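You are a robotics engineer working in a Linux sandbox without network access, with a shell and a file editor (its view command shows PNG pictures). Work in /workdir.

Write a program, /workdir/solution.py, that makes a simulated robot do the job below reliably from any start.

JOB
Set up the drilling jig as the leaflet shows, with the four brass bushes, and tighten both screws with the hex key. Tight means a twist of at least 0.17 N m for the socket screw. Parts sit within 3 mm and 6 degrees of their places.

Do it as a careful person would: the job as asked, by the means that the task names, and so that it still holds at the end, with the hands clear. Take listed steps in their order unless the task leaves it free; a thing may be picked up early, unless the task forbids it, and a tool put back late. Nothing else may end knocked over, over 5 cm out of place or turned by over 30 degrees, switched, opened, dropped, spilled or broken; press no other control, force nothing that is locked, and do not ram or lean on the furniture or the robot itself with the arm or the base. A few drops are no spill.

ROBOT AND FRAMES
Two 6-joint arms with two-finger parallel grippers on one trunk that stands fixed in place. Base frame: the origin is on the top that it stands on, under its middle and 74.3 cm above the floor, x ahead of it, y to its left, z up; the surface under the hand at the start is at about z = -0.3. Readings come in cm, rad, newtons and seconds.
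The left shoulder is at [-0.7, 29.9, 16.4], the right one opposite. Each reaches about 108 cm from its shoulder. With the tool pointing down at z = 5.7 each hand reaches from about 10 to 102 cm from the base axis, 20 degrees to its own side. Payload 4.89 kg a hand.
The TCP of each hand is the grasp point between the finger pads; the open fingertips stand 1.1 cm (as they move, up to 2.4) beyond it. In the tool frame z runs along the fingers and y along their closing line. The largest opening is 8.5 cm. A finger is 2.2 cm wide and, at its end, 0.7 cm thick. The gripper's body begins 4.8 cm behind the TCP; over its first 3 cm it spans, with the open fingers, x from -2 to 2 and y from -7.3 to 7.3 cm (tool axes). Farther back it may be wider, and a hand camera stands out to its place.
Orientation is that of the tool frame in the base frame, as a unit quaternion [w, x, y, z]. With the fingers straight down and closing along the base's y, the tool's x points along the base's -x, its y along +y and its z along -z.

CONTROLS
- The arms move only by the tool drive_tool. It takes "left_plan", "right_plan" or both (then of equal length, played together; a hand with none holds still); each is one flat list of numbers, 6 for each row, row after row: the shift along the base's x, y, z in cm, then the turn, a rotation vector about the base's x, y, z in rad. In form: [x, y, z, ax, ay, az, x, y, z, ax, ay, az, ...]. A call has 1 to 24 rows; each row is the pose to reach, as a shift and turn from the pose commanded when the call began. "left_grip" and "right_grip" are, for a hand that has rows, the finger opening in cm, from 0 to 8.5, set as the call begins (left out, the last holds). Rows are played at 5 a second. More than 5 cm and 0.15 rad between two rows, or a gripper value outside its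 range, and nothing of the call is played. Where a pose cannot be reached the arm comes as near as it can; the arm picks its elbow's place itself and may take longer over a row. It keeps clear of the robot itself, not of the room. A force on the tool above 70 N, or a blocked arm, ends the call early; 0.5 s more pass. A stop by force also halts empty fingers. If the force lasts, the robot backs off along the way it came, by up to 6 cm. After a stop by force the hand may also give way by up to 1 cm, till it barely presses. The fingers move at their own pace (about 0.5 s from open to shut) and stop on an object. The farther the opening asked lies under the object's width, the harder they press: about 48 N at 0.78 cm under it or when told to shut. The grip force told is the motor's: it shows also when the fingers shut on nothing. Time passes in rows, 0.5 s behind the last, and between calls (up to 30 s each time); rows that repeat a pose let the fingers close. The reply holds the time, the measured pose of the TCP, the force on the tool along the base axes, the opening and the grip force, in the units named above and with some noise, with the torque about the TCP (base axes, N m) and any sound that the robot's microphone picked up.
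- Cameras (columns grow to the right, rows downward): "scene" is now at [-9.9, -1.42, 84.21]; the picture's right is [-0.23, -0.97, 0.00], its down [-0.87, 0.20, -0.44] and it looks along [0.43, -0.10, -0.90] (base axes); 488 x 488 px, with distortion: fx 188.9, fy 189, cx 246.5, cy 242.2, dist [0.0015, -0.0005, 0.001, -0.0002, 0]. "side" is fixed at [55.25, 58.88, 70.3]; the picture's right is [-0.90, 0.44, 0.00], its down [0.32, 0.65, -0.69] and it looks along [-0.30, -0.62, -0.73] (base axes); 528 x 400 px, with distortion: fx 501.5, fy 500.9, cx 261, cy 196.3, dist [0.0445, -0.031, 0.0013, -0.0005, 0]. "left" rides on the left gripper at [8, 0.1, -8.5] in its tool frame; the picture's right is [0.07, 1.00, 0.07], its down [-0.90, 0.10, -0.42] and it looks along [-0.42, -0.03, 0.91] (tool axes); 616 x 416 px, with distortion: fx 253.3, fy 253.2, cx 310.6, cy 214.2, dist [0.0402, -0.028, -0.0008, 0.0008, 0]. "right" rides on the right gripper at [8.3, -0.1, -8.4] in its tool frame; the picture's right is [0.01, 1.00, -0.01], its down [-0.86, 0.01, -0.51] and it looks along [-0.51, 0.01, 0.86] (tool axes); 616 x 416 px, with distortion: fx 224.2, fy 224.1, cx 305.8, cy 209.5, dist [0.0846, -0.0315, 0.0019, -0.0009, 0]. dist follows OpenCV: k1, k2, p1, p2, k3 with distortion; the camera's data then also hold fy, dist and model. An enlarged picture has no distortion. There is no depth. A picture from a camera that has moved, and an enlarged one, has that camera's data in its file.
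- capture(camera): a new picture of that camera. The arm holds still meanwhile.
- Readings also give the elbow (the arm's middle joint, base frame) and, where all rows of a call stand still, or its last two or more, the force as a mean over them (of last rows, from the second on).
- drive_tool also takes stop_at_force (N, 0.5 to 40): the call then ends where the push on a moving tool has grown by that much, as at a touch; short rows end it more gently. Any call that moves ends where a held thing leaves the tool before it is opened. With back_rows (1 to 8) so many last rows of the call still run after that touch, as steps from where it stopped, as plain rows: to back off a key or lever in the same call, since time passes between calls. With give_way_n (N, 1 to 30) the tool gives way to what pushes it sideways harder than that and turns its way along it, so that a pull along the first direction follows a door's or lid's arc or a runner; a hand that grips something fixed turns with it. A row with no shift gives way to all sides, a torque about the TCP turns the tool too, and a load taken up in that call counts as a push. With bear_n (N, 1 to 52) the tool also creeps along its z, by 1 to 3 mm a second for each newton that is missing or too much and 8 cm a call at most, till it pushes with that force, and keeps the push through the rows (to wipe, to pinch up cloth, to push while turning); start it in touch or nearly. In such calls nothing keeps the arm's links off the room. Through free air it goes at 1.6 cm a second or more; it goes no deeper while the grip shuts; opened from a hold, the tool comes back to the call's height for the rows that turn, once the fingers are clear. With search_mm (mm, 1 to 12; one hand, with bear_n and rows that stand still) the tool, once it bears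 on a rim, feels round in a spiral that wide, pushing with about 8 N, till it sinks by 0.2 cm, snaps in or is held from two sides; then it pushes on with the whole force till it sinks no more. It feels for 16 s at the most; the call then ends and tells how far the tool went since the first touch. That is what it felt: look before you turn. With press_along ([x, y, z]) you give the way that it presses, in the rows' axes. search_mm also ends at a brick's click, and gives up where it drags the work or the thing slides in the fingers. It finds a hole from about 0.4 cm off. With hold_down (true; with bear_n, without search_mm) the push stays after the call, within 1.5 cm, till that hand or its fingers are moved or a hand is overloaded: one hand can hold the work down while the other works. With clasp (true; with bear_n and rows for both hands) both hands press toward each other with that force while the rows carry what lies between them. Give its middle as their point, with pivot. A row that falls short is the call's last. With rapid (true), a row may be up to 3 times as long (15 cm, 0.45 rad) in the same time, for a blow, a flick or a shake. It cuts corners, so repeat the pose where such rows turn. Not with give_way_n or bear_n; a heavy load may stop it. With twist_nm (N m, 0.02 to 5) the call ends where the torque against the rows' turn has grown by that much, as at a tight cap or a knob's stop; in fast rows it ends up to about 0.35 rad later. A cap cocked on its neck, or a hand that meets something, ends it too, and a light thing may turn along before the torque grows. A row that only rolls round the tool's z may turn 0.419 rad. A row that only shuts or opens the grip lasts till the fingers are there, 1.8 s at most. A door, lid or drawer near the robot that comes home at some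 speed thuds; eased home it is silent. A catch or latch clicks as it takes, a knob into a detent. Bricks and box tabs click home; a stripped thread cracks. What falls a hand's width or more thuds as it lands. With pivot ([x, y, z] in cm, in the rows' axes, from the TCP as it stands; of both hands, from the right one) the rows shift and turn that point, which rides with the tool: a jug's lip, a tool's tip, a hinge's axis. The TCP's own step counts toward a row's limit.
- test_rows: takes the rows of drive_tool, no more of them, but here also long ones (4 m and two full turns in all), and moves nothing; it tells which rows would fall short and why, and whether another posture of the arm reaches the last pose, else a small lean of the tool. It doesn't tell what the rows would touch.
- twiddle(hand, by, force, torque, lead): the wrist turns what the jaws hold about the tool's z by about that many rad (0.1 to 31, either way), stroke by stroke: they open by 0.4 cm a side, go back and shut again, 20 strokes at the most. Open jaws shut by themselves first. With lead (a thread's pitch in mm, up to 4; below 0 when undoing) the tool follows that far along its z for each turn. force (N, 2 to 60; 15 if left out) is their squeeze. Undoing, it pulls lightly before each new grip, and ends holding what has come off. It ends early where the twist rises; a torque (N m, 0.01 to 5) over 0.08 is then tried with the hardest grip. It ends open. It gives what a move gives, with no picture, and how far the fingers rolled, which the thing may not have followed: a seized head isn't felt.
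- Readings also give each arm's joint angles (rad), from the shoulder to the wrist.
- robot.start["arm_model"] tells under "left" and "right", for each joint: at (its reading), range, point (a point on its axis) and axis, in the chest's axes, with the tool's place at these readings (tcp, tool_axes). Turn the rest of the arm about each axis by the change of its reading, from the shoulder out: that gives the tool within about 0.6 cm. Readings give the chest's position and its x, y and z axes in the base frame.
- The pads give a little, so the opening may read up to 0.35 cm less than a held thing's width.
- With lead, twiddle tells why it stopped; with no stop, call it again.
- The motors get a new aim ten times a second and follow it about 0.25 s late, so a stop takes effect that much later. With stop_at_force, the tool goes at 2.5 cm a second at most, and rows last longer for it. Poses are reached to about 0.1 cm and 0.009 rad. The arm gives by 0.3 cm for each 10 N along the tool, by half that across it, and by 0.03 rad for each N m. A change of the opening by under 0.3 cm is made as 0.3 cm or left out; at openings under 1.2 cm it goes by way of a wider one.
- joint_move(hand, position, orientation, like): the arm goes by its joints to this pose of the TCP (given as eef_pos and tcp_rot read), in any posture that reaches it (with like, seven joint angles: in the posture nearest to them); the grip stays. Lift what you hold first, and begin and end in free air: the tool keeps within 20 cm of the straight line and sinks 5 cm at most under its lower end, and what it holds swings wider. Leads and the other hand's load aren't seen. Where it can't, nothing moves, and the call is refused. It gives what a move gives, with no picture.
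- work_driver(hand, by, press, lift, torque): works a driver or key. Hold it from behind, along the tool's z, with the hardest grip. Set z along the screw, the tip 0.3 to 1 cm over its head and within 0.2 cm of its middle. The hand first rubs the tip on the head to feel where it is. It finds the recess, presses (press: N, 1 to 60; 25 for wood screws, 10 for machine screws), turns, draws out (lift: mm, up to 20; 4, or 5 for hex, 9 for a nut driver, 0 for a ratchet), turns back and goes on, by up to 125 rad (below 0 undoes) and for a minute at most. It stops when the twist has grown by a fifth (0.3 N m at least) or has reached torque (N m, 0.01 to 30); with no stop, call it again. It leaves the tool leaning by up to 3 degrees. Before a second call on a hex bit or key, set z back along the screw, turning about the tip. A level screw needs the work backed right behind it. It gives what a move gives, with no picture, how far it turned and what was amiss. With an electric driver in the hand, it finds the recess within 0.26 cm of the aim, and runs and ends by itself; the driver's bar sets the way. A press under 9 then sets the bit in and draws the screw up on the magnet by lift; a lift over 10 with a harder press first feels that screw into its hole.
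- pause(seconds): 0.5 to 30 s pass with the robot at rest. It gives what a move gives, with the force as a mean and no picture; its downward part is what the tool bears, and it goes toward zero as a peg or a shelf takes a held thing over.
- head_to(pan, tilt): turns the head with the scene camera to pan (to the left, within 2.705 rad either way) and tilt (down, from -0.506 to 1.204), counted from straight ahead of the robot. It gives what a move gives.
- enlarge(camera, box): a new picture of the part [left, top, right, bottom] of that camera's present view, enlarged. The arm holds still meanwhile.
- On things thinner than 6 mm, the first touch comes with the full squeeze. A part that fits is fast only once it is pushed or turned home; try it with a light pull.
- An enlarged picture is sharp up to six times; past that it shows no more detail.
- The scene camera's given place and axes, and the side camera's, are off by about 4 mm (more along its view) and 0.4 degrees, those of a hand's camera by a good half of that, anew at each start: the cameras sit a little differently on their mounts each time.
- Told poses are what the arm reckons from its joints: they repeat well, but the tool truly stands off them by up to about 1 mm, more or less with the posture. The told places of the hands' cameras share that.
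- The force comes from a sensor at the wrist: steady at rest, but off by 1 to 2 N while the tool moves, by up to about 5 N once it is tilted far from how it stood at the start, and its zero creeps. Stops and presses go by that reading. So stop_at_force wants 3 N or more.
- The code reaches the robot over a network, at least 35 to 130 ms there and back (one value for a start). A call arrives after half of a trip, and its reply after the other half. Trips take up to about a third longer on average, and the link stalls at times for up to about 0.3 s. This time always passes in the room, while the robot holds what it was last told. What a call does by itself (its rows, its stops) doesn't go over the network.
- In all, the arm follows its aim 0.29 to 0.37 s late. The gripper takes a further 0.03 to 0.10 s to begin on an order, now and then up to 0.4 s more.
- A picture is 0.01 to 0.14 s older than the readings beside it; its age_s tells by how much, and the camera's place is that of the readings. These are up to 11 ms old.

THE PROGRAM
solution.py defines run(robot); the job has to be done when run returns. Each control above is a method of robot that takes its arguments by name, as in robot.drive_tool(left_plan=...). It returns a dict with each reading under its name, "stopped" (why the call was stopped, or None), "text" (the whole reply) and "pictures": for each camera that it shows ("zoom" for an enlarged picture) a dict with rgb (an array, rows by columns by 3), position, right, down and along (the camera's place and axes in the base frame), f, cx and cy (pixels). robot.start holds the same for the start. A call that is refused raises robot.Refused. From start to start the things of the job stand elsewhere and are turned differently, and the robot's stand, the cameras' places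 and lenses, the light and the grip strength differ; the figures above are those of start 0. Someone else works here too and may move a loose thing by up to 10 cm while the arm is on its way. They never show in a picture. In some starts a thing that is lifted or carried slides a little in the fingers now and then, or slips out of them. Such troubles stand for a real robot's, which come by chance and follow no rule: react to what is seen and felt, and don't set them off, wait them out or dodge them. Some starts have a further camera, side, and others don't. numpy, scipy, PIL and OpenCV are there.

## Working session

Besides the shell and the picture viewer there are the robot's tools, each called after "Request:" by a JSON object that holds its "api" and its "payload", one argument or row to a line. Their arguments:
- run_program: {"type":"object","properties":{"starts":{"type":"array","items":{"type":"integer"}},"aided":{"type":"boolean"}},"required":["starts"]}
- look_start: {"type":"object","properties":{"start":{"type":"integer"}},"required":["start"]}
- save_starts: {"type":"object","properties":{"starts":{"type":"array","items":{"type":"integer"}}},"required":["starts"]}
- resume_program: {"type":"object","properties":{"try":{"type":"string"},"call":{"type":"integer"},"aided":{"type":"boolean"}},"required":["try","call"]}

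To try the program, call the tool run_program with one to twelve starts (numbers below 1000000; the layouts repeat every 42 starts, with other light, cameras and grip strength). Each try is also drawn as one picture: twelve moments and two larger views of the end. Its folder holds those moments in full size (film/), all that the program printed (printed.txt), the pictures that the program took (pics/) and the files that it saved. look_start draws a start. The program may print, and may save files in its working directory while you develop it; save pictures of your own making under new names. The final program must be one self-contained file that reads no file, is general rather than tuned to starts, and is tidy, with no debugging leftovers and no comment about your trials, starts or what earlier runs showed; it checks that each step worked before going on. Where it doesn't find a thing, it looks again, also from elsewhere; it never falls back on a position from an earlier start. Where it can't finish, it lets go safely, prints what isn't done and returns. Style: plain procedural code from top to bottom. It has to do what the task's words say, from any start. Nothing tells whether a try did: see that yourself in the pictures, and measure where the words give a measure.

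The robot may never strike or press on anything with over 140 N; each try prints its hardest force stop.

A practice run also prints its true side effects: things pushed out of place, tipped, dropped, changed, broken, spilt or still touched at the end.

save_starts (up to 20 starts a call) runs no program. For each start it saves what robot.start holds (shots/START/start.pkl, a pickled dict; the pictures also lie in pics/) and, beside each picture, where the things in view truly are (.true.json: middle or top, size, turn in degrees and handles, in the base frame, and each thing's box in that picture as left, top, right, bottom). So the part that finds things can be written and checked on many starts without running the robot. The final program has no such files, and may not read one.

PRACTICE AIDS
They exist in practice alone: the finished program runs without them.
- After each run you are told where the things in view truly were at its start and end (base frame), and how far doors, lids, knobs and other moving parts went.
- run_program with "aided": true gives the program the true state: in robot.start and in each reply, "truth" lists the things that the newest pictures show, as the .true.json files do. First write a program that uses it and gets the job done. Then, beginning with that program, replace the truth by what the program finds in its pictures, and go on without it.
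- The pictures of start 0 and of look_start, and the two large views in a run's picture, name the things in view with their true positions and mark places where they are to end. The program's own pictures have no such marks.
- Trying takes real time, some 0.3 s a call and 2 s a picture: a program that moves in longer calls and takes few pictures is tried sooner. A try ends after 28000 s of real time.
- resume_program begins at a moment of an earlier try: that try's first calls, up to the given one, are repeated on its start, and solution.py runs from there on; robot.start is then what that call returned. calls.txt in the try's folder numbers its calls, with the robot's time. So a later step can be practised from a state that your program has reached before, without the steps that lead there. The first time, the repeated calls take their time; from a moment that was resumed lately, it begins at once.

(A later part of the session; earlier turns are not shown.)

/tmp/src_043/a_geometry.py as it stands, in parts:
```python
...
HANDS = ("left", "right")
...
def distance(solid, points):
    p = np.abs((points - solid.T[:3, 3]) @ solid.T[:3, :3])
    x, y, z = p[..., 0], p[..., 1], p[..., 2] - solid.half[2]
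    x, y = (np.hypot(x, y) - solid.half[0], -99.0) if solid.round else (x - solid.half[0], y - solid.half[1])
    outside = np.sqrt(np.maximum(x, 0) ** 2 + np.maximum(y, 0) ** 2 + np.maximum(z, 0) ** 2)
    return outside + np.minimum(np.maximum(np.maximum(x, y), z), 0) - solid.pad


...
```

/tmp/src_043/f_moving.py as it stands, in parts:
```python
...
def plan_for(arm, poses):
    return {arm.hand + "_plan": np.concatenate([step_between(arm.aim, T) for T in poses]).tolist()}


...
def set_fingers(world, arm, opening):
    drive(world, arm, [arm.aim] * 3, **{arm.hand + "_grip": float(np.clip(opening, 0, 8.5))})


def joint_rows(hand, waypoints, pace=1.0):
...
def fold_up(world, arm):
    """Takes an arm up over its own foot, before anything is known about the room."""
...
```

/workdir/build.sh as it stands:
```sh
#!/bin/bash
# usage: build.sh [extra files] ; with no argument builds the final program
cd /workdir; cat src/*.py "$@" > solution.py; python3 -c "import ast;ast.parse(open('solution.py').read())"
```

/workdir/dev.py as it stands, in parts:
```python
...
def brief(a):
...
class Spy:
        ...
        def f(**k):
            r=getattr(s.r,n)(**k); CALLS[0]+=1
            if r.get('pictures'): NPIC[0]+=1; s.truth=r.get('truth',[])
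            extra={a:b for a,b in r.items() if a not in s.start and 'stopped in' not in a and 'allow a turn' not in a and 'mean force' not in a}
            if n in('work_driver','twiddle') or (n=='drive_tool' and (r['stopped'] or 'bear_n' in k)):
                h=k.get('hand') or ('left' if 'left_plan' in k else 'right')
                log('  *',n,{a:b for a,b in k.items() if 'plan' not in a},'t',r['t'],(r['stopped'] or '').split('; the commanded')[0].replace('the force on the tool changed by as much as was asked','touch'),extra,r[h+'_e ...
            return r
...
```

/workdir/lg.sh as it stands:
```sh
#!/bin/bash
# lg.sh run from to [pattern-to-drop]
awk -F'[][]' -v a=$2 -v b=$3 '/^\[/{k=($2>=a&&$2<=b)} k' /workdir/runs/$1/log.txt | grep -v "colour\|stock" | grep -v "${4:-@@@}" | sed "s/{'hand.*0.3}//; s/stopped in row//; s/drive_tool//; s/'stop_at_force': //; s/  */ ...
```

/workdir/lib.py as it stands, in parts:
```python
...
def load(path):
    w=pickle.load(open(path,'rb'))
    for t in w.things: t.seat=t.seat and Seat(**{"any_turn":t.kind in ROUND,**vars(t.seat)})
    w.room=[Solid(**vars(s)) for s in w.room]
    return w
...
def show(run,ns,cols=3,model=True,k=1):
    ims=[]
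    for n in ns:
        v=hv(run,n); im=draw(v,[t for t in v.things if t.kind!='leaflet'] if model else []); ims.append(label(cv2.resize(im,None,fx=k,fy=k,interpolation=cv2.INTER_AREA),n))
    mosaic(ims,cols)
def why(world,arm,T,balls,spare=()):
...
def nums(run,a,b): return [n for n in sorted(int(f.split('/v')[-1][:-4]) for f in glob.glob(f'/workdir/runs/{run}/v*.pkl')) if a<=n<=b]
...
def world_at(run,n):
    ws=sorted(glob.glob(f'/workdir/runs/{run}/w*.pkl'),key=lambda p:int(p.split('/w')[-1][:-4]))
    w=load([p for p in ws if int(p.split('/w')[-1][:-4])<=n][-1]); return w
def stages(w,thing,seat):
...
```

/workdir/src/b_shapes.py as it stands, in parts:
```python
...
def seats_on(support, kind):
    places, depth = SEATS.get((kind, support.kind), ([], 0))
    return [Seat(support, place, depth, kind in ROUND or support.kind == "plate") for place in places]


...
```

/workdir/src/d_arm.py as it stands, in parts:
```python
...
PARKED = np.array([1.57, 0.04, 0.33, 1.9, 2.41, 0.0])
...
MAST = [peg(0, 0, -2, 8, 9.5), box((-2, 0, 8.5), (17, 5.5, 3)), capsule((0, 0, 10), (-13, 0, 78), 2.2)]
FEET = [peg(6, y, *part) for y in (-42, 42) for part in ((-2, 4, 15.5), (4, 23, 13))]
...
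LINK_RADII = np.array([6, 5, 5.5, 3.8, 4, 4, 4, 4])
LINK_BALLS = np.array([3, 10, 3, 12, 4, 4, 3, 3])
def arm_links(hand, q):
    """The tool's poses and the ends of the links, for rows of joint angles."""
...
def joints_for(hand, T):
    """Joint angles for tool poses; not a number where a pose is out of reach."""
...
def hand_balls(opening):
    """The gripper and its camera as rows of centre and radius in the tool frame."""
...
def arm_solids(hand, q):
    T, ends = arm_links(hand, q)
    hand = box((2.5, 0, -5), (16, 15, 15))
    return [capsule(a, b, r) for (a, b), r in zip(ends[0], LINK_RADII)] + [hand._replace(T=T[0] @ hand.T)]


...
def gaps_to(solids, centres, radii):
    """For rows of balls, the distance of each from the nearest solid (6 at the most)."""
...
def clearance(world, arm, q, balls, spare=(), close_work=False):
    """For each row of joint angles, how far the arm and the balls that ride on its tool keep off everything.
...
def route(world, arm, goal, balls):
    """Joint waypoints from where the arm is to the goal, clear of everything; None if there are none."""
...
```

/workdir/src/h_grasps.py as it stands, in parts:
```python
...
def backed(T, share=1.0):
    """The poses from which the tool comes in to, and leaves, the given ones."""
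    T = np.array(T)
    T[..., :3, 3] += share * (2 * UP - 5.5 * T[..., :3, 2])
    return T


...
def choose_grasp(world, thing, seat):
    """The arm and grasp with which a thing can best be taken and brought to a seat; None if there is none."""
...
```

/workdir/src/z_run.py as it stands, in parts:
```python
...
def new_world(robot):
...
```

Request:
{"api": "run_program", "payload": {
  "starts": [0,1,3,4,9,39,40,41],
  "aided": true
}}

```text
start 0: the program ran to its end; ended at 835 s after 361 calls; force stops 0; side effects: none; picture: runs/045_start0/film.png
truly, at the start (base frame, cm): jig fence middle [24.1, 11.6, 0.4], turned -176.0 degrees; side stop middle [18.5, -8.2, 0.5], turned -136.0 degrees; bush plate middle [44.1, 23.1, 0.3], turned -39.0 degrees; brass bush middle [21.9, -27.9, 3.8], turned -165.0 degrees; brass bush middle [21.8, -31.8, 3.8], turned -159.0 degrees; brass bush middle [21.8, -35.8, 3.8], turned -128.0 degrees; brass bush middle [21.7, -39.8, 3.8], turned 151.0 degrees; socket screw middle [24.4, -51.4, 0.2], turned -113.0 degrees; socket screw middle [10.4, -21.5, 0.2], turned -173.0 degrees; leaflet middle [54.2, -19.0, 12.4], turned -81.0 degrees; hex key middle [33.2, -31.0, 5.7], turned -91.0 degrees; black bush middle [26.8, -31.9, 3.8], turned -91.0 degrees; bush holder middle [27.2, -33.9, 1.7], turned -91.0 degrees; black bush middle [26.8, -27.9, 3.8], turned -91.0 degrees
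truly, at the end (base frame, cm): jig fence middle [33.6, -10.1, 2.2], turned 87.0 degrees; side stop middle [26.5, -1.6, 2.3], turned 87.0 degrees; bush plate middle [32.4, -9.9, 3.5], turned -93.0 degrees; brass bush middle [21.9, -27.9, 3.8], turned -165.0 degrees; brass bush middle [21.8, -31.8, 3.8], turned -159.0 degrees; brass bush middle [21.8, -35.8, 3.8], turned -128.0 degrees; brass bush middle [21.7, -39.8, 3.8], turned 151.0 degrees; socket screw middle [33.7, -7.8, 3.2], turned -79.0 degrees; socket screw middle [33.4, -12.2, 3.2], turned -152.0 degrees
Not done: tightening, key back in its holder, bushes (there is no way to grasp the key).

start 1: the program ran to its end; ended at 1191 s after 741 calls; force stops 0; side effects: none; picture: runs/045_start1/film.png
truly, at the start (base frame, cm): jig fence middle [13.5, 24.7, 0.1], turned 143.0 degrees; side stop middle [28.2, 21.1, 0.2], turned 18.0 degrees; bush plate middle [48.9, 36.3, 0.0], turned -1.0 degrees; brass bush middle [12.4, -15.5, 3.4], turned -160.0 degrees; brass bush middle [14.8, -18.5, 3.4], turned 14.0 degrees; brass bush middle [17.2, -21.5, 3.4], turned -75.0 degrees; brass bush middle [19.6, -24.5, 3.4], turned -145.0 degrees; socket screw middle [22.7, 12.0, -0.1], turned 26.0 degrees; socket screw middle [20.9, -36.0, -0.1], turned -108.0 degrees; leaflet middle [55.3, -0.5, 12.4], turned -107.0 degrees; hex key middle [22.8, -10.8, 5.2], turned -51.0 degrees
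truly, at the end (base frame, cm): jig fence middle [35.1, 3.1, 1.9], turned 85.0 degrees; side stop middle [28.6, 11.4, 2.0], turned 85.0 degrees; bush plate middle [33.9, 3.2, 3.1], turned -95.0 degrees; brass bush middle [32.6, 6.1, 3.7], turned 7.0 degrees; brass bush middle [32.1, 0.5, 3.7], turned -34.0 degrees; brass bush middle [32.8, 8.7, 3.7], turned -163.0 degrees; brass bush middle [31.8, -2.1, 3.7], turned 95.0 degrees; socket screw middle [35.3, 5.2, 2.4], turned 0.0 degrees; socket screw middle [34.9, 1.0, 2.4], turned -160.0 degrees
The jig is set up and both screws are tight.

start 3: the program ran to its end; ended at 1268 s after 812 calls; force stops 0; side effects: none; picture: runs/045_start3/film.png
truly, at the start (base frame, cm): jig fence middle [41.3, 51.0, 0.4], turned 19.0 degrees; side stop middle [41.1, 43.4, 0.5], turned 137.0 degrees; bush plate middle [13.4, 25.0, 0.3], turned 108.0 degrees; brass bush middle [29.8, -14.6, 4.0], turned -19.0 degrees; brass bush middle [29.1, -18.9, 4.0], turned 76.0 degrees; brass bush middle [28.5, -23.2, 4.0], turned 25.0 degrees; brass bush middle [27.9, -27.4, 4.0], turned -132.0 degrees; socket screw middle [47.0, 4.2, 0.2], turned -152.0 degrees; socket screw middle [16.4, -17.7, 0.2], turned -28.0 degrees; hex key middle [41.6, -19.6, 6.2], turned -98.0 degrees; black bush middle [35.1, -15.4, 4.0], turned -98.0 degrees; black bush middle [34.5, -19.7, 4.0], turned -98.0 degrees; leaflet middle [60.9, 6.9, 12.6], turned -85.0 degrees; bush holder middle [34.7, -21.9, 1.8], turned -98.0 degrees
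truly, at the end (base frame, cm): jig fence middle [37.0, 9.1, 2.4], turned -86.0 degrees; side stop middle [28.3, 17.1, 2.5], turned 94.0 degrees; bush plate middle [35.7, 9.0, 3.8], turned -86.0 degrees; brass bush middle [33.7, 12.0, 4.5], turned -127.0 degrees; brass bush middle [34.1, 5.6, 4.5], turned 8.0 degrees; brass bush middle [33.5, 14.9, 4.5], turned -7.0 degrees; brass bush middle [34.3, 2.7, 4.5], turned 90.0 degrees; socket screw middle [37.2, 6.6, 3.0], turned 77.0 degrees; socket screw middle [36.9, 11.4, 3.0], turned 90.0 degrees
The jig is set up and both screws are tight.

start 4: the program ran to its end; ended at 170 s after 115 calls; force stops 0; side effects: none; picture: runs/045_start4/film.png
truly, at the start (base frame, cm): jig fence middle [22.1, 45.3, 0.6], turned -97.0 degrees; side stop middle [30.5, 44.0, 0.6], turned 140.0 degrees; bush plate middle [36.1, 21.7, 0.5], turned 152.0 degrees; brass bush middle [20.8, -21.0, 3.7], turned 18.0 degrees; brass bush middle [20.6, -24.7, 3.7], turned -100.0 degrees; brass bush middle [20.4, -28.5, 3.7], turned -178.0 degrees; brass bush middle [20.1, -32.3, 3.7], turned 180.0 degrees; socket screw middle [12.5, -20.0, 0.4], turned -179.0 degrees; socket screw middle [28.7, -14.8, 0.4], turned -67.0 degrees; leaflet middle [48.9, -7.6, 12.3], turned -101.0 degrees; hex key middle [31.5, -24.5, 5.5], turned -93.0 degrees; black bush middle [25.5, -21.3, 3.7], turned -93.0 degrees; black bush middle [25.3, -25.0, 3.7], turned -93.0 degrees; bush holder middle [25.6, -26.9, 1.8], turned -93.0 degrees
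truly, at the end (base frame, cm): jig fence middle [22.1, 45.3, 0.6], turned -97.0 degrees; side stop middle [30.5, 44.0, 0.6], turned 140.0 degrees; bush plate middle [36.1, 21.7, 0.5], turned 152.0 degrees; brass bush middle [20.8, -21.0, 3.7], turned 18.0 degrees; brass bush middle [20.6, -24.7, 3.7], turned -100.0 degrees; brass bush middle [20.4, -28.5, 3.7], turned -178.0 degrees; brass bush middle [20.1, -32.3, 3.7], turned 180.0 degrees; socket screw middle [12.5, -20.0, 0.4], turned -179.0 degrees; socket screw middle [28.7, -14.8, 0.4], turned -67.0 degrees
Not done: fence, stop, plate, screws, tightening, key back in its holder, bushes (right hand would fall short: row 15 (row 15: the arm would meet the robot's body; short by 0.4 cm and 0.017 rad; no clear posture reaches the last pose from here; it does with the tool turned by [0.209, 0.157, 0.035] rad about the base axes)).

start 9: the program ran to its end; ended at 3571 s after 1562 calls; force stops 0; side effects: none; picture: runs/045_start9/film.png
truly, at the start (base frame, cm): jig fence middle [47.7, 45.4, 0.1], turned 75.0 degrees; side stop middle [20.7, 37.8, 0.2], turned -167.0 degrees; bush plate middle [27.9, 40.5, 0.0], turned -79.0 degrees; brass bush middle [26.1, -4.6, 3.4], turned 120.0 degrees; brass bush middle [24.8, -8.4, 3.4], turned 58.0 degrees; brass bush middle [23.5, -12.2, 3.4], turned -47.0 degrees; brass bush middle [22.1, -16.1, 3.4], turned -89.0 degrees; socket screw middle [13.0, -10.9, -0.1], turned 115.0 degrees; socket screw middle [25.3, -32.6, -0.1], turned 166.0 degrees; hex key middle [36.1, -11.2, 5.4], turned -109.0 degrees; leaflet middle [50.6, 8.2, 13.1], turned -85.0 degrees; black bush middle [30.9, -6.2, 3.4], turned -109.0 degrees; black bush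 middle [29.6, -10.0, 3.4], turned -109.0 degrees; bush holder middle [29.4, -12.1, 1.4], turned -109.0 degrees
truly, at the end (base frame, cm): jig fence middle [33.6, 10.9, 1.9], turned 94.0 degrees; side stop middle [25.5, 18.5, 2.0], turned -86.0 degrees; bush plate middle [32.4, 10.9, 3.2], turned -86.0 degrees; brass bush middle [27.9, -1.6, 0.2], turned 90.0 degrees; brass bush middle [30.4, 13.7, 3.8], turned -39.0 degrees; brass bush middle [30.9, 7.7, 3.8], turned 106.0 degrees; brass bush middle [30.2, 16.5, 3.8], turned 39.0 degrees; socket screw middle [33.8, 8.7, 2.5], turned 69.0 degrees; socket screw middle [33.5, 13.1, 2.5], turned 178.0 degrees
Not done: bushes (no bush is to be seen).

start 39: the program ran to its end; ended at 1186 s after 570 calls; force stops 0; side effects: none; picture: runs/045_start39/film.png
truly, at the start (base frame, cm): jig fence middle [31.7, 28.9, -0.1], turned -113.0 degrees; side stop middle [16.1, -4.7, -0.1], turned 151.0 degrees; bush plate middle [33.8, 14.6, -0.2], turned -159.0 degrees; brass bush middle [28.8, -22.4, 3.0], turned 154.0 degrees; brass bush middle [28.5, -26.1, 3.0], turned -97.0 degrees; brass bush middle [28.1, -29.7, 3.0], turned -149.0 degrees; brass bush middle [27.7, -33.4, 3.0], turned 146.0 degrees; socket screw middle [17.3, -34.9, -0.3], turned -102.0 degrees; socket screw middle [21.6, -42.6, -0.3], turned -166.0 degrees; leaflet middle [56.9, -15.5, 13.3], turned -98.0 degrees; hex key middle [39.1, -26.2, 4.8], turned -96.0 degrees; black bush middle [33.1, -26.5, 3.0], turned -96.0 degrees; bush holder middle [33.3, -28.4, 1.1], turned -96.0 degrees; black bush middle [33.5, -22.9, 3.0], turned -96.0 degrees
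truly, at the end (base frame, cm): jig fence middle [34.1, -5.5, 1.5], turned 85.0 degrees; side stop middle [27.8, 2.5, 1.6], turned -95.0 degrees; bush plate middle [33.0, -5.4, 2.7], turned -94.0 degrees; brass bush middle [28.8, -22.4, 3.0], turned 154.0 degrees; brass bush middle [28.5, -26.1, 3.0], turned -97.0 degrees; brass bush middle [28.1, -29.7, 3.0], turned -149.0 degrees; brass bush middle [27.7, -33.4, 3.0], turned 146.0 degrees; socket screw middle [33.9, -7.5, 2.5], turned 131.0 degrees; socket screw middle [34.3, -3.5, 2.3], turned 174.0 degrees
Not done: tightening, key back in its holder, bushes (the key is not where it was seen).

start 40: the program ran to its end; ended at 728 s after 476 calls; force stops 0; side effects: jig key is still touched; picture: runs/045_start40/film.png
truly, at the start (base frame, cm): jig fence middle [23.8, 32.7, 0.3], turned -179.0 degrees; side stop middle [13.6, 3.2, 0.4], turned 131.0 degrees; bush plate middle [43.8, 23.0, 0.2], turned -110.0 degrees; brass bush middle [28.0, -32.2, 3.6], turned -93.0 degrees; brass bush middle [28.4, -36.1, 3.6], turned -12.0 degrees; brass bush middle [28.7, -39.9, 3.6], turned -79.0 degrees; brass bush middle [29.1, -43.8, 3.6], turned 65.0 degrees; socket screw middle [37.9, -20.5, 0.1], turned -21.0 degrees; hex key middle [39.4, -34.0, 5.5], turned -84.0 degrees; leaflet middle [58.3, -9.5, 12.7], turned -88.0 degrees; black bush middle [32.8, -31.7, 3.6], turned -84.0 degrees; black bush middle [33.2, -35.6, 3.6], turned -84.0 degrees; bush holder middle [33.9, -37.5, 1.6], turned -84.0 degrees
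truly, at the end (base frame, cm): jig fence middle [35.5, -7.0, 2.1], turned -94.0 degrees; side stop middle [28.8, 1.3, 2.2], turned -94.0 degrees; bush plate middle [34.3, -6.9, 3.3], turned -94.0 degrees; brass bush middle [28.0, -32.2, 3.6], turned -93.0 degrees; brass bush middle [28.4, -36.1, 3.6], turned -12.0 degrees; brass bush middle [28.8, -39.9, 3.6], turned -79.0 degrees; brass bush middle [29.1, -43.8, 3.6], turned 65.0 degrees; socket screw middle [35.7, -4.8, 3.0], turned 103.0 degrees; hex key middle [39.2, -34.4, 11.9], turned 139.0 degrees; black bush middle [32.9, -31.7, 3.6], turned -84.0 degrees; black bush middle [33.2, -35.6, 3.6], turned -84.0 degrees; bush holder middle [33.9, -37.5, 1.6], turned -84.0 degrees; leaflet middle [59.3, -9.5, 12.7], turned -87.0 degrees
Not done: tightening, key back in its holder, bushes (the key can't be brought to its place as it is held).
The arms are not folded away (the key can't be brought to its place as it is held).

start 41: the program ran to its end; ended at 1453 s after 807 calls; force stops 0; side effects: none; picture: runs/045_start41/film.png
truly, at the start (base frame, cm): jig fence middle [26.7, 40.9, 0.1], turned 124.0 degrees; side stop middle [40.6, 24.4, 0.3], turned 73.0 degrees; bush plate middle [47.7, 38.3, 0.0], turned -54.0 degrees; brass bush middle [24.5, -19.9, 3.7], turned 48.0 degrees; brass bush middle [24.2, -24.1, 3.7], turned -81.0 degrees; brass bush middle [23.8, -28.3, 3.7], turned 163.0 degrees; brass bush middle [23.5, -32.5, 3.7], turned -130.0 degrees; socket screw middle [16.3, -18.4, 0.0], turned 70.0 degrees; socket screw middle [38.9, -40.4, -0.1], turned 69.0 degrees; leaflet middle [55.2, -5.4, 13.1], turned -91.0 degrees; hex key middle [36.3, -24.0, 5.7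], turned -95.0 degrees; black bush middle [29.4, -24.5, 3.7], turned -95.0 degrees; black bush middle [29.8, -20.4, 3.7], turned -95.0 degrees; bush holder middle [29.8, -26.7, 1.5], turned -95.0 degrees
truly, at the end (base frame, cm): jig fence middle [38.2, 3.6, 2.0], turned -96.0 degrees; side stop middle [31.1, 12.7, 2.1], turned 84.0 degrees; bush plate middle [36.9, 3.7, 3.4], turned -96.0 degrees; brass bush middle [35.4, 7.0, 4.1], turned 76.0 degrees; brass bush middle [34.7, 0.8, 4.1], turned 157.0 degrees; brass bush middle [35.8, 9.8, 4.1], turned 87.0 degrees; brass bush middle [34.5, -2.0, 4.1], turned -12.0 degrees; socket screw middle [38.4, 5.8, 2.7], turned 131.0 degrees; socket screw middle [37.9, 1.2, 2.7], turned -8.0 degrees
The jig is set up and both screws are tight.
```

```bash
cd /workdir && W=250 ./lg.sh 045_start4 0 70 "free_hand\|gap\|off \|stock" | sed 's/no clear posture.*//' | head -14; ls runs/045_start4 | head -20 | tr '\n' ' '; sed -n 44,52p runs/045_start4/calls.txt | cut -c1-200
```

```text
[0] DROPS {'key': 0, 'bush': 2}
[15] == get_bearings
[39] cal <jig [25.71 -0.83 0.74] yaw -93.3 tilt 0.0 m0.80 s0.96> 0.9425 [-0.01 0.08 -0.35 -0.2 -0.01 0.24]
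[43] find holder [ 25.68 -26.91 1.8 ] [12 12] [<holder [ 25.68 -26.91 1.8 ] yaw -93.6 tilt 0.0 m0.77 s1.00>] -> [<holder [ 25.64 -26.95 1.77] yaw -93.5 tilt 0.0 m0.74 s0.85>]
[43] == install fence
[43] grasp <fence [22.31 44.97 0.56] yaw 82.6 tilt 0.0 m0.95 s1.00> plan(right 4.16 4.55 zin[ 0.15 -0. -0.99])
calls.txt film film.png log.txt pics printed.txt solution.py v018.pkl v021.pkl v024.pkl v027.pkl v030.pkl v033.pkl v036.pkl v039.pkl v042.pkl v043.pkl v052.pkl v055.pkl v058.pkl 44 73.4 s test_rows
45 79.0 s drive_tool
46 79.1 s test_rows
47 82.9 s drive_tool
48 84.1 s test_rows
49 89.6 s drive_tool
50 89.8 s test_rows
51 93.3 s drive_tool
52 93.5 s enlarge
```

```bash
cd /workdir && W=200 ./lg.sh 045_start4 43 75 "free_hand\|gap\|off " | grep -v install | head -10;  grep -a "^\[\(4[4-9]\|5[0-9]\)\]" runs/045_start4/log.txt | cut -c1-200 | head -5; tail -5 runs/045_start4/log.txt | cut -c1-200; wc runs/045_start4/log.txt
```

```text
[43] find holder [ 25.68 -26.91 1.8 ] [12 12] [<holder [ 25.68 -26.91 1.8 ] yaw -93.6 tilt 0.0 m0.77 s1.00>] -> [<holder [ 25.64 -26.95 1.77] yaw -93.5 tilt 0.0 m0.74 s0.85>]
[43] grasp <fence [22.31 44.97 0.56] yaw 82.6 tilt 0.0 m0.95 s1.00> plan(right 4.16 4.55 zin[ 0.15 -0. -0.99])
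[75] cal <jig [25.7 -0.87 0.71] yaw -93.3 tilt 0.0 m0.84 s0.95> 0.9425 [ 0.17 0.02 0.38 -0.2 0.5 0.04]
[110] install  fence seat(jig,[29.67 -1.1   2.21]) TROUBLE right hand would fall short: row 15 (row 15: the arm would meet the robot's body; short by 0.4 cm and 0.017 rad; no clear posture reaches the
[110] TROUBLE right hand would fall short: row 15 (row 15: the arm would meet the robot's body; short by 0.4 cm and 0.017 rad; no clear posture reaches the last pose from here; it does with the tool t
[110] == free_hand
[111] free_hand  -> None
[111] == park
   77  2311 12756 runs/045_start4/log.txt
```

```bash
cd /workdir && grep -av "stock" runs/045_start4/log.txt | sed -n 7,22p | sed 's/  */ /g' | cut -c1-170; cat > t.py <<'E'
from lib import *
w=world_at('045_start4',43)
for t in w.things: print(brief(t))
for s in w.room: print(s.T[:3,3],s.half)
show('045_start4',nums('045_start4',43,120)[-4:],2,k=.8)
E
python3 t.py
```

```text
[75] cal <jig [25.7 -0.87 0.71] yaw -93.3 tilt 0.0 m0.84 s0.95> 0.9425 [ 0.17 0.02 0.38 -0.2 0.5 0.04]
[77] pick <fence [22.31 44.97 0.56] yaw 82.6 tilt 0.0 m0.95 s1.00> seat(jig,[29.67 -1.1 2.21]) TROUBLE right hand would fall short: row 15 (row 15: the arm would meet the
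[77] install fence seat(jig,[29.67 -1.1 2.21]) TROUBLE right hand would fall short: row 15 (row 15: the arm would meet the robot's body; short by 0.4 cm and 0.017 rad; no
[77] TROUBLE right hand would fall short: row 15 (row 15: the arm would meet the robot's body; short by 0.4 cm and 0.017 rad; no clear posture reaches the last pose from 
[78] free_hand -> None
[78] grasp <fence [22.31 44.97 0.56] yaw 82.6 tilt 0.0 m0.95 s1.00> plan(right 3.36 3.74 zin[ 0.15 -0. -0.99])
[80] pick <fence [22.31 44.97 0.56] yaw 82.6 tilt 0.0 m0.95 s1.00> seat(jig,[29.67 -1.1 2.21]) TROUBLE right hand would fall short: row 15 (row 15: the arm would meet the
[80] install fence seat(jig,[29.67 -1.1 2.21]) TROUBLE right hand would fall short: row 15 (row 15: the arm would meet the robot's body; short by 0.4 cm and 0.017 rad; no
[80] TROUBLE right hand would fall short: row 15 (row 15: the arm would meet the robot's body; short by 0.4 cm and 0.017 rad; no clear posture reaches the last pose from 
[81] free_hand -> None
[81] grasp <fence [22.31 44.97 0.56] yaw 82.6 tilt 0.0 m0.95 s1.00> plan(right 3.36 3.75 zin[ 0.15 -0. -0.99])
[83] pick <fence [22.31 44.97 0.56] yaw 82.6 tilt 0.0 m0.95 s1.00> seat(jig,[29.67 -1.1 2.21]) TROUBLE right hand would fall short: row 15 (row 15: the arm would meet the
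[83] install fence seat(jig,[29.67 -1.1 2.21]) TROUBLE right hand would fall short: row 15 (row 15: the arm would meet the robot's body; short by 0.4 cm and 0.017 rad; no
[83] TROUBLE right hand would fall short: row 15 (row 15: the arm would meet the robot's body; short by 0.4 cm and 0.017 rad; no clear posture reaches the last pose from 
[84] free_hand -> None
[84] grasp <fence [22.31 44.97 0.56] yaw 82.6 tilt 0.0 m0.95 s1.00> plan(right 3.35 3.74 zin[ 0.15 -0. -0.99])
<leaflet [59.98 66.19 -0.4 ] yaw -94.0 tilt 0.0 m0.95 s1.00>
<leaflet [49.5  -7.61 -0.4 ] yaw -101.6 tilt 0.0 m0.94 s1.00>
<jig [25.71 -0.83  0.74] yaw -93.3 tilt 0.0 m0.91 s1.00>
<holder [ 25.65 -26.95   1.78] yaw -93.5 tilt 0.0 m0.77 s1.00>
<key [ 31.47 -24.48   5.55] yaw -93.5 tilt 0.0>
<plate [36.29 21.39  0.46] yaw 151.4 tilt 0.0 m0.95 s1.00>
<fence [22.31 44.97  0.56] yaw 82.6 tilt 0.0 m0.95 s1.00>
<stop [30.68 43.66  0.64] yaw -40.3 tilt 0.0 m0.99 s1.00>
<screw [ 28.89 -15.27   0.37] yaw -179.7 tilt 84.2 m0.69 s1.00>
<screw [ 12.56 -20.47   0.37] yaw -68.3 tilt 84.2 m0.56 s1.00>
<bush [ 20.82 -20.99   3.71] yaw -93.5 tilt 0.0 m0.90 s0.71>
<bush [ 20.59 -24.75   3.71] yaw -93.5 tilt 0.0 m0.90 s0.72>
<bush [ 20.37 -28.52   3.7 ] yaw -93.5 tilt 0.0 m0.81 s0.72>
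<bush [ 20.14 -32.3    3.71] yaw -93.5 tilt 0.0 m0.75 s0.71>
<other bush [ 25.53 -21.28   3.71] yaw -93.5 tilt 0.0>
<bush [ 25.31 -25.06   3.71] yaw -93.5 tilt 0.0 m0.69 s0.33>
<other bush [ 25.06 -28.8    3.71] yaw -93.5 tilt 0.0>
<other bush [ 24.83 -32.56   3.71] yaw -93.5 tilt 0.0>
[  19.33 -112.24   -0.45] [ 50 300 300]
[117.92  -6.57  -0.45] [ 50 300 300]
[35.75 76.07  0.  ] [19.75 15.75 12.  ]
```

```bash
cd /workdir && cat runs/04[0-5]*/log.txt | grep -a "\] TROUBLE.*fall short" | sed 's/.*(row [0-9]*: //; s/; no clear.*//; s/; another.*//' | sort | uniq -c; cat > t.py <<'E'
from lib import *
import lib
w=world_at('045_start4',43); f=[t for t in w.things if t.kind=='fence'][0]; seat=seats_on(w.jig,'fence')[0]; T0=f.T
p=choose_grasp(w,f,seat); T=backed(f.T@inv(p.held)); print(brief(p),joints_for('right',T))
for g in (3.6,4,4.5,5.5):
    lib.BODY_GAP=g; f.T=T0; print(g,why(w,p.arm,T,hand_balls(p.opening),[f]),why(w,p.arm,f.T@inv(p.held),hand_balls(p.opening),[f])); stages(w,f,seat)
E
python3 t.py
```

```text
      1 joint 3 at its end (1 is at the shoulder); short by 1.0 cm and 0.0 rad
     12 the arm would meet the robot's body; short by 0.4 cm and 0.017 rad
      2 the arm would meet the robot's body; short by 0.4 cm and 0.07 rad
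      2 the arm would meet the robot's body; short by 0.7 cm and 0.0 rad
      2 the arm would meet the robot's body; short by 1.0 cm and 0.07 rad
      1 the arm would meet the robot's body; short by 1.4 cm and 0.0 rad
      1 the arm would meet the robot's body; short by 1.6 cm and 0.0 rad
plan(right 4.15 4.54 zin[ 0.15 -0.   -0.99]) [[ 1.23  1.08  0.58  1.81  1.54 -0.21]]
3.6 feet:-0.05(L8 r2.5) mast:-1.64(L2 r5.5) mast:-1.96(L2 r5.5)
    seat(table,[47.   32.17  0.55]) zax [0. 0. 1.] plan(right 2.96 3.03 zin[ 0.15 -0.   -0.99]) w3.0 2s
   final plan(right 0.37 0.76 zin[ 0.15  0.   -0.99])
4 feet:-0.45(L8 r2.5) mast:-2.04(L2 r5.5) feet:-0.01(L8 r2.5) mast:-2.36(L2 r5.5)
    seat(table,[14.   20.17  0.55]) zax [0. 0. 1.] plan(right 3.97 4.02 zin[ 0.15 -0.   -0.99]) w3.0 2s
   final plan(right 0.25 0.62 zin[ 0.  0. -1.])
4.5 feet:-0.95(L8 r2.5) mast:-2.54(L2 r5.5) feet:-0.51(L8 r2.5) mast:-2.86(L2 r5.5)
   STUCK None 36s
5.5 feet:-1.95(L8 r2.5) mast:-3.54(L2 r5.5) feet:-1.51(L8 r2.5) mast:-3.86(L2 r5.5)
   STUCK None 39s
```

```bash
cd /workdir && cat > exp/e26.py <<'E'
def part_gaps(arm,q,balls):
    T,ends=arm_links(arm.hand,q)
    links=np.concatenate([np.linspace(ends[:,k,0],ends[:,k,1],n,axis=1) for k,n in enumerate(LINK_BALLS)],1)
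    c=np.concatenate([links,balls[:,:3]@T[:,:3,:3].transpose(0,2,1)+T[:,None,:3,3]],1)
    r=np.r_[np.repeat(LINK_RADII,LINK_BALLS),balls[:,3]]; link=np.repeat(np.arange(9),[*LINK_BALLS,len(balls)])
    return gaps_to(MAST,c,r).min(1),np.where(link>=3,gaps_to(FEET,c,r),9).min(1)
def run2(robot):
    global BODY_GAP
    world=new_world(robot)
    for arm in world.arms: fold_up(world,arm)
    rng=np.random.default_rng(1); out=[]
    for arm in world.arms:
        set_fingers(world,arm,4.5); balls=hand_balls(4.5)
        N=40000; P=np.tile(np.eye(4),(N,1,1))
        P[:,:3,:3]=Rotation.from_euler('zxy',rng.uniform(-1,1,(N,3))*[np.pi,.6,.6]+[0,0,np.pi]).as_matrix(); P[:,:3,3]=rng.uniform([0,-60,1],[45,60,20],(N,3))
        q=joints_for(arm.hand,P); q=q[~np.isnan(q[:,0])]
        BODY_GAP=2.0
        q=np.vstack([x[clearance(world,arm,x,balls)>0] for x in np.array_split(q,40)])
        m,f=part_gaps(arm,q,balls)
        for idx in (np.flatnonzero((m<4)&(f>5.9))[:70],np.flatnonzero((f<5)&(m>5.9))[:150]):
            for i in idx:
                way=route(world,arm,q[i],balls)
                if way is None: continue
                rows=joint_rows(arm.hand,way); rows=[rows[int(k)] for k in np.linspace(0,len(rows)-1,min(24,len(rows)))]
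                try: t=robot.test_rows(**plan_for(arm,rows))['text']
                except robot.Refused as e: t='refused'
                out.append((arm.hand,q[i],m[i],f[i],len(rows),t))
    pickle.dump(out,open('probe.pkl','wb'))
E
./build.sh dev.py exp/e26.py
```

```text
(no output)
```

Request:
{"api": "run_program", "payload": {
  "starts": [4],
  "aided": true
}}

```text
start 4: the program ran to its end; ended at 220 s after 448 calls; force stops 0; side effects: none; picture: runs/046_start4/film.png
truly, at the start (base frame, cm): jig fence middle [22.1, 45.3, 0.6], turned -97.0 degrees; side stop middle [30.5, 44.0, 0.6], turned 140.0 degrees; bush plate middle [36.1, 21.7, 0.5], turned 152.0 degrees; brass bush middle [20.8, -21.0, 3.7], turned 18.0 degrees; brass bush middle [20.6, -24.7, 3.7], turned -100.0 degrees; brass bush middle [20.4, -28.5, 3.7], turned -178.0 degrees; brass bush middle [20.1, -32.3, 3.7], turned 180.0 degrees; socket screw middle [12.5, -20.0, 0.4], turned -179.0 degrees; socket screw middle [28.7, -14.8, 0.4], turned -67.0 degrees; leaflet middle [48.9, -7.6, 12.3], turned -101.0 degrees; hex key middle [31.5, -24.5, 5.5], turned -93.0 degrees; black bush middle [25.5, -21.3, 3.7], turned -93.0 degrees; black bush middle [25.3, -25.0, 3.7], turned -93.0 degrees; bush holder middle [25.6, -26.9, 1.8], turned -93.0 degrees
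truly, at the end (base frame, cm): jig fence middle [22.1, 45.3, 0.6], turned -97.0 degrees; side stop middle [30.5, 44.0, 0.6], turned 140.0 degrees; bush plate middle [36.1, 21.7, 0.5], turned 152.0 degrees; brass bush middle [20.8, -21.0, 3.7], turned 18.0 degrees; brass bush middle [20.6, -24.7, 3.7], turned -100.0 degrees; brass bush middle [20.4, -28.5, 3.7], turned -178.0 degrees; brass bush middle [20.1, -32.3, 3.7], turned 180.0 degrees; socket screw middle [12.5, -20.0, 0.4], turned -179.0 degrees; socket screw middle [28.7, -14.8, 0.4], turned -67.0 degrees
```

```bash
cd /workdir && cat > t.py <<'E'
from lib import *
import re
O=pickle.load(open(glob.glob('runs/046*/probe.pkl')[0],'rb')); R=[]
balls=hand_balls(4.5)
for hand,q,m,f,n,t in O:
    T,ends=arm_links(hand,q)
    links=np.concatenate([np.linspace(ends[:,k,0],ends[:,k,1],n,axis=1) for k,n in enumerate(LINK_BALLS)],1)
    c=np.concatenate([links,balls[:,:3]@T[:,:3,:3].transpose(0,2,1)+T[:,None,:3,3]],1)
    r=np.r_[np.repeat(LINK_RADII,LINK_BALLS),balls[:,3]]; link=np.repeat(np.arange(9),[*LINK_BALLS,len(balls)])
    G=np.array([np.where((link>=3)|(k<3),distance(s,c[0])-r,9) for k,s in enumerate(MAST+FEET)]); k,b=np.unravel_index(G.argmin(),G.shape)
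    bad='fall short' in t and str(n) in re.findall(r'\d+',t.split('(')[0])
    R.append((['m0','m1','m2','flow','fhigh','flow','fhigh'][k]+f' L{link[b]} r{r[b]}',G.min(),bad))
for key in sorted({x[0] for x in R}):
    ok=sorted(round(float(g),1) for k,g,b in R if k==key and not b); bad=sorted(round(float(g),1) for k,g,b in R if k==key and b)
    print(key,'ok',len(ok),ok[:5],'bad',len(bad),bad[-6:])
E
python3 t.py
```

```text
fhigh L3 r3.8 ok 13 [3.9, 3.9, 3.9, 4.1, 4.3] bad 0 []
fhigh L4 r4.0 ok 97 [3.1, 3.1, 3.1, 3.2, 3.2] bad 1 [3.5]
fhigh L5 r4.0 ok 5 [2.9, 3.7, 3.8, 4.3, 4.9] bad 2 [4.3, 4.5]
fhigh L6 r4.0 ok 5 [3.1, 3.2, 3.8, 4.5, 4.8] bad 0 []
fhigh L7 r4.0 ok 3 [3.0, 3.4, 4.7] bad 1 [2.5]
fhigh L8 r0.1 ok 24 [1.4, 1.9, 2.4, 2.4, 2.4] bad 0 []
fhigh L8 r0.72 ok 15 [1.7, 3.0, 3.2, 4.0, 4.1] bad 0 []
fhigh L8 r2.5 ok 45 [2.2, 2.2, 2.3, 2.3, 2.3] bad 4 [2.4, 3.2, 3.7, 4.0]
fhigh L8 r2.8 ok 59 [2.0, 2.1, 2.2, 2.3, 2.3] bad 1 [3.2]
flow L8 r0.1 ok 7 [3.0, 3.1, 3.5, 4.0, 4.1] bad 4 [1.5, 1.7, 3.0, 4.7]
flow L8 r0.72 ok 9 [2.5, 2.7, 3.3, 3.4, 3.6] bad 1 [1.5]
flow L8 r1.6 ok 1 [3.9] bad 0 []
flow L8 r2.5 ok 2 [3.9, 5.0] bad 0 []
flow L8 r2.8 ok 1 [4.1] bad 0 []
m0 L8 r0.1 ok 3 [1.7, 2.0, 3.0] bad 0 []
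m0 L8 r0.72 ok 3 [1.6, 2.4, 2.6] bad 0 []
m0 L8 r2.5 ok 2 [3.1, 3.5] bad 0 []
m1 L7 r4.0 ok 1 [3.8] bad 0 []
m1 L8 r0.1 ok 8 [0.3, 1.3, 1.4, 1.7, 2.3] bad 0 []
m1 L8 r0.72 ok 9 [0.7, 0.8, 1.0, 1.2, 1.8] bad 0 []
m1 L8 r1.6 ok 2 [0.2, 2.6] bad 0 []
m1 L8 r2.5 ok 17 [0.2, 0.3, 0.8, 0.8, 1.1] bad 0 []
m1 L8 r2.8 ok 6 [0.5, 2.4, 2.7, 3.2, 3.6] bad 0 []
m2 L1 r5.0 ok 1 [3.4] bad 0 []
m2 L2 r5.5 ok 10 [0.1, 0.6, 1.8, 2.7, 3.3] bad 4 [1.5, 3.4, 3.9, 4.0]
m2 L3 r3.8 ok 1 [3.1] bad 0 []
m2 L4 r4.0 ok 0 [] bad 1 [0.4]
m2 L5 r4.0 ok 29 [0.3, 0.6, 0.6, 0.7, 0.7] bad 5 [0.4, 1.9, 1.9, 2.1, 3.2]
m2 L6 r4.0 ok 1 [2.7] bad 1 [0.2]
m2 L7 r4.0 ok 2 [1.2, 2.3] bad 0 []
m2 L8 r0.1 ok 5 [1.1, 1.2, 1.9, 2.0, 3.9] bad 0 []
m2 L8 r0.72 ok 4 [0.7, 1.1, 1.4, 2.1] bad 0 []
m2 L8 r2.5 ok 11 [0.5, 1.1, 1.7, 2.3, 2.4] bad 1 [0.2]
m2 L8 r2.8 ok 11 [0.2, 0.2, 0.5, 0.7, 0.9] bad 0 []
```

```bash
cd /workdir && cat >> t.py <<'E'
print()
for (hand,q,m,f,n,t),(key,g,bad) in list(zip(O,R))+[(('right',np.array([1.23,1.08,0.58,1.81,1.54,-0.21]),0,0,0,''),('case',0,1))]:
    if bad:
        T,ends=arm_links(hand,q)
        links=np.concatenate([np.linspace(ends[:,k,0],ends[:,k,1],n,axis=1) for k,n in enumerate(LINK_BALLS)],1)
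        c=np.concatenate([links,balls[:,:3]@T[:,:3,:3].transpose(0,2,1)+T[:,None,:3,3]],1)
        G=np.array([distance(s,c[0])-r for s in arm_solids(HANDS[hand=='left'],PARKED)]); k,b=np.unravel_index(G.argmin(),G.shape)
        print(key,'%.1f'%g,hand[0],T[0,:3,3].round(),'parked %d L%d %.1f'%(k,link[b],G.min()),re.sub(r'.*\(row \d*: ','',t)[:60])
E
python3 t.py | sed -n '/^$/,$p'
```

```text
m2 L5 r4.0 3.2 l [  9. -22.   9.] parked 0 L8 9.8 the arm would meet the robot's body; short by 4.0 cm and 4.4
m2 L2 r5.5 3.4 l [32. 46. 19.] parked 1 L2 38.2 the arm would meet the robot's body; short by 5.9 cm and 5.5
m2 L6 r4.0 0.2 l [ 10. -10.   6.] parked 0 L8 22.8 the arm would meet the robot's body; short by 3.6 cm and 3.9
m2 L8 r2.5 0.2 l [ 6.  0. 14.] parked 0 L8 32.3 the arm would meet the robot's body; short by 4.7 cm and 0.1
m2 L4 r4.0 0.4 l [  1. -21.  12.] parked 0 L8 12.5 the arm would meet the robot's body; short by 2.2 cm and 0.0
m2 L5 r4.0 2.1 l [ 6. 15. 10.] parked 1 L5 40.6 the arm can't take that pose from this posture; short by 3.8
fhigh L7 r4.0 2.5 l [  6. -30.  11.] parked 0 L8 3.2 the arm would meet the other arm; short by 1.1 cm and 0.017 
fhigh L8 r2.5 2.4 l [ 11. -24.  12.] parked 1 L6 2.1 the arm would meet the robot's body; short by 4.5 cm and 4.0
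fhigh L5 r4.0 4.5 l [ 10. -13.   5.] parked 0 L5 6.3 the arm would meet the robot's body; short by 4.3 cm and 3.8
fhigh L5 r4.0 4.3 l [ 19. -16.  10.] parked 0 L5 8.8 the arm would meet the robot's body; short by 1.3 cm and 2.6
flow L8 r0.1 1.7 l [ 19. -39.   5.] parked 0 L8 8.6 the arm would meet the robot's body; short by 1.2 cm and 0.0
flow L8 r0.1 4.7 l [16. 53.  3.] parked 8 L2 47.1 joint 6 at its end (1 is at the shoulder); short by 3.2 cm a
flow L8 r0.1 1.5 l [ 8. 55.  4.] parked 8 L2 43.7 the arm would meet the robot's body; short by 0.4 cm and 0.0
fhigh L8 r2.8 3.2 l [ 12. -25.  11.] parked 0 L8 6.8 the arm would meet the robot's body; short by 1.5 cm and 2.3
m2 L2 r5.5 1.5 r [28. 49. 14.] parked 0 L5 12.7 the arm would meet the robot's body; short by 0.7 cm and 0.0
m2 L5 r4.0 1.9 r [13. 10. 13.] parked 0 L8 18.0 the arm would meet the robot's body; short by 2.6 cm and 3.0
m2 L5 r4.0 1.9 r [19.  4.  8.] parked 0 L5 23.6 the arm would meet the robot's body; short by 3.2 cm and 3.1
m2 L2 r5.5 4.0 r [32. 27. 12.] parked 0 L5 15.0 the arm would meet the robot's body; short by 2.2 cm and 2.2
m2 L5 r4.0 0.4 r [12.  6. 16.] parked 0 L8 26.5 the arm would meet the robot's body; short by 2.5 cm and 3.0
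m2 L2 r5.5 3.9 r [29. 42.  9.] parked 0 L8 11.3 the arm would meet the robot's body; short by 3.2 cm and 3.3
fhigh L8 r2.5 4.0 r [11. 24.  3.] parked 0 L8 7.2 the arm would meet the robot's body; short by 4.8 cm and 4.1
fhigh L8 r2.5 3.7 r [ 1. 28.  8.] parked 0 L8 5.5 the arm would meet the robot's body; short by 4.1 cm and 0.0
fhigh L4 r4.0 3.5 r [ 35. -38.   5.] parked 8 L2 39.1 the arm would meet the robot's body; short by 3.5 cm and 5.6
fhigh L8 r2.5 3.2 r [13. 23. 10.] parked 0 L8 5.2 the arm would meet the robot's body; short by 4.7 cm and 3.9
flow L8 r0.72 1.5 r [ 18. -45.   5.] parked 8 L2 42.6 the arm would meet the robot's body; short by 1.9 cm and 0.0
flow L8 r0.1 3.0 r [ 5. 30.  4.] parked 0 L7 5.9 the arm would meet the robot's body; short by 5.7 cm and 0.0
case 0.0 r [23. 48. 11.] parked 0 L8 7.7 
```

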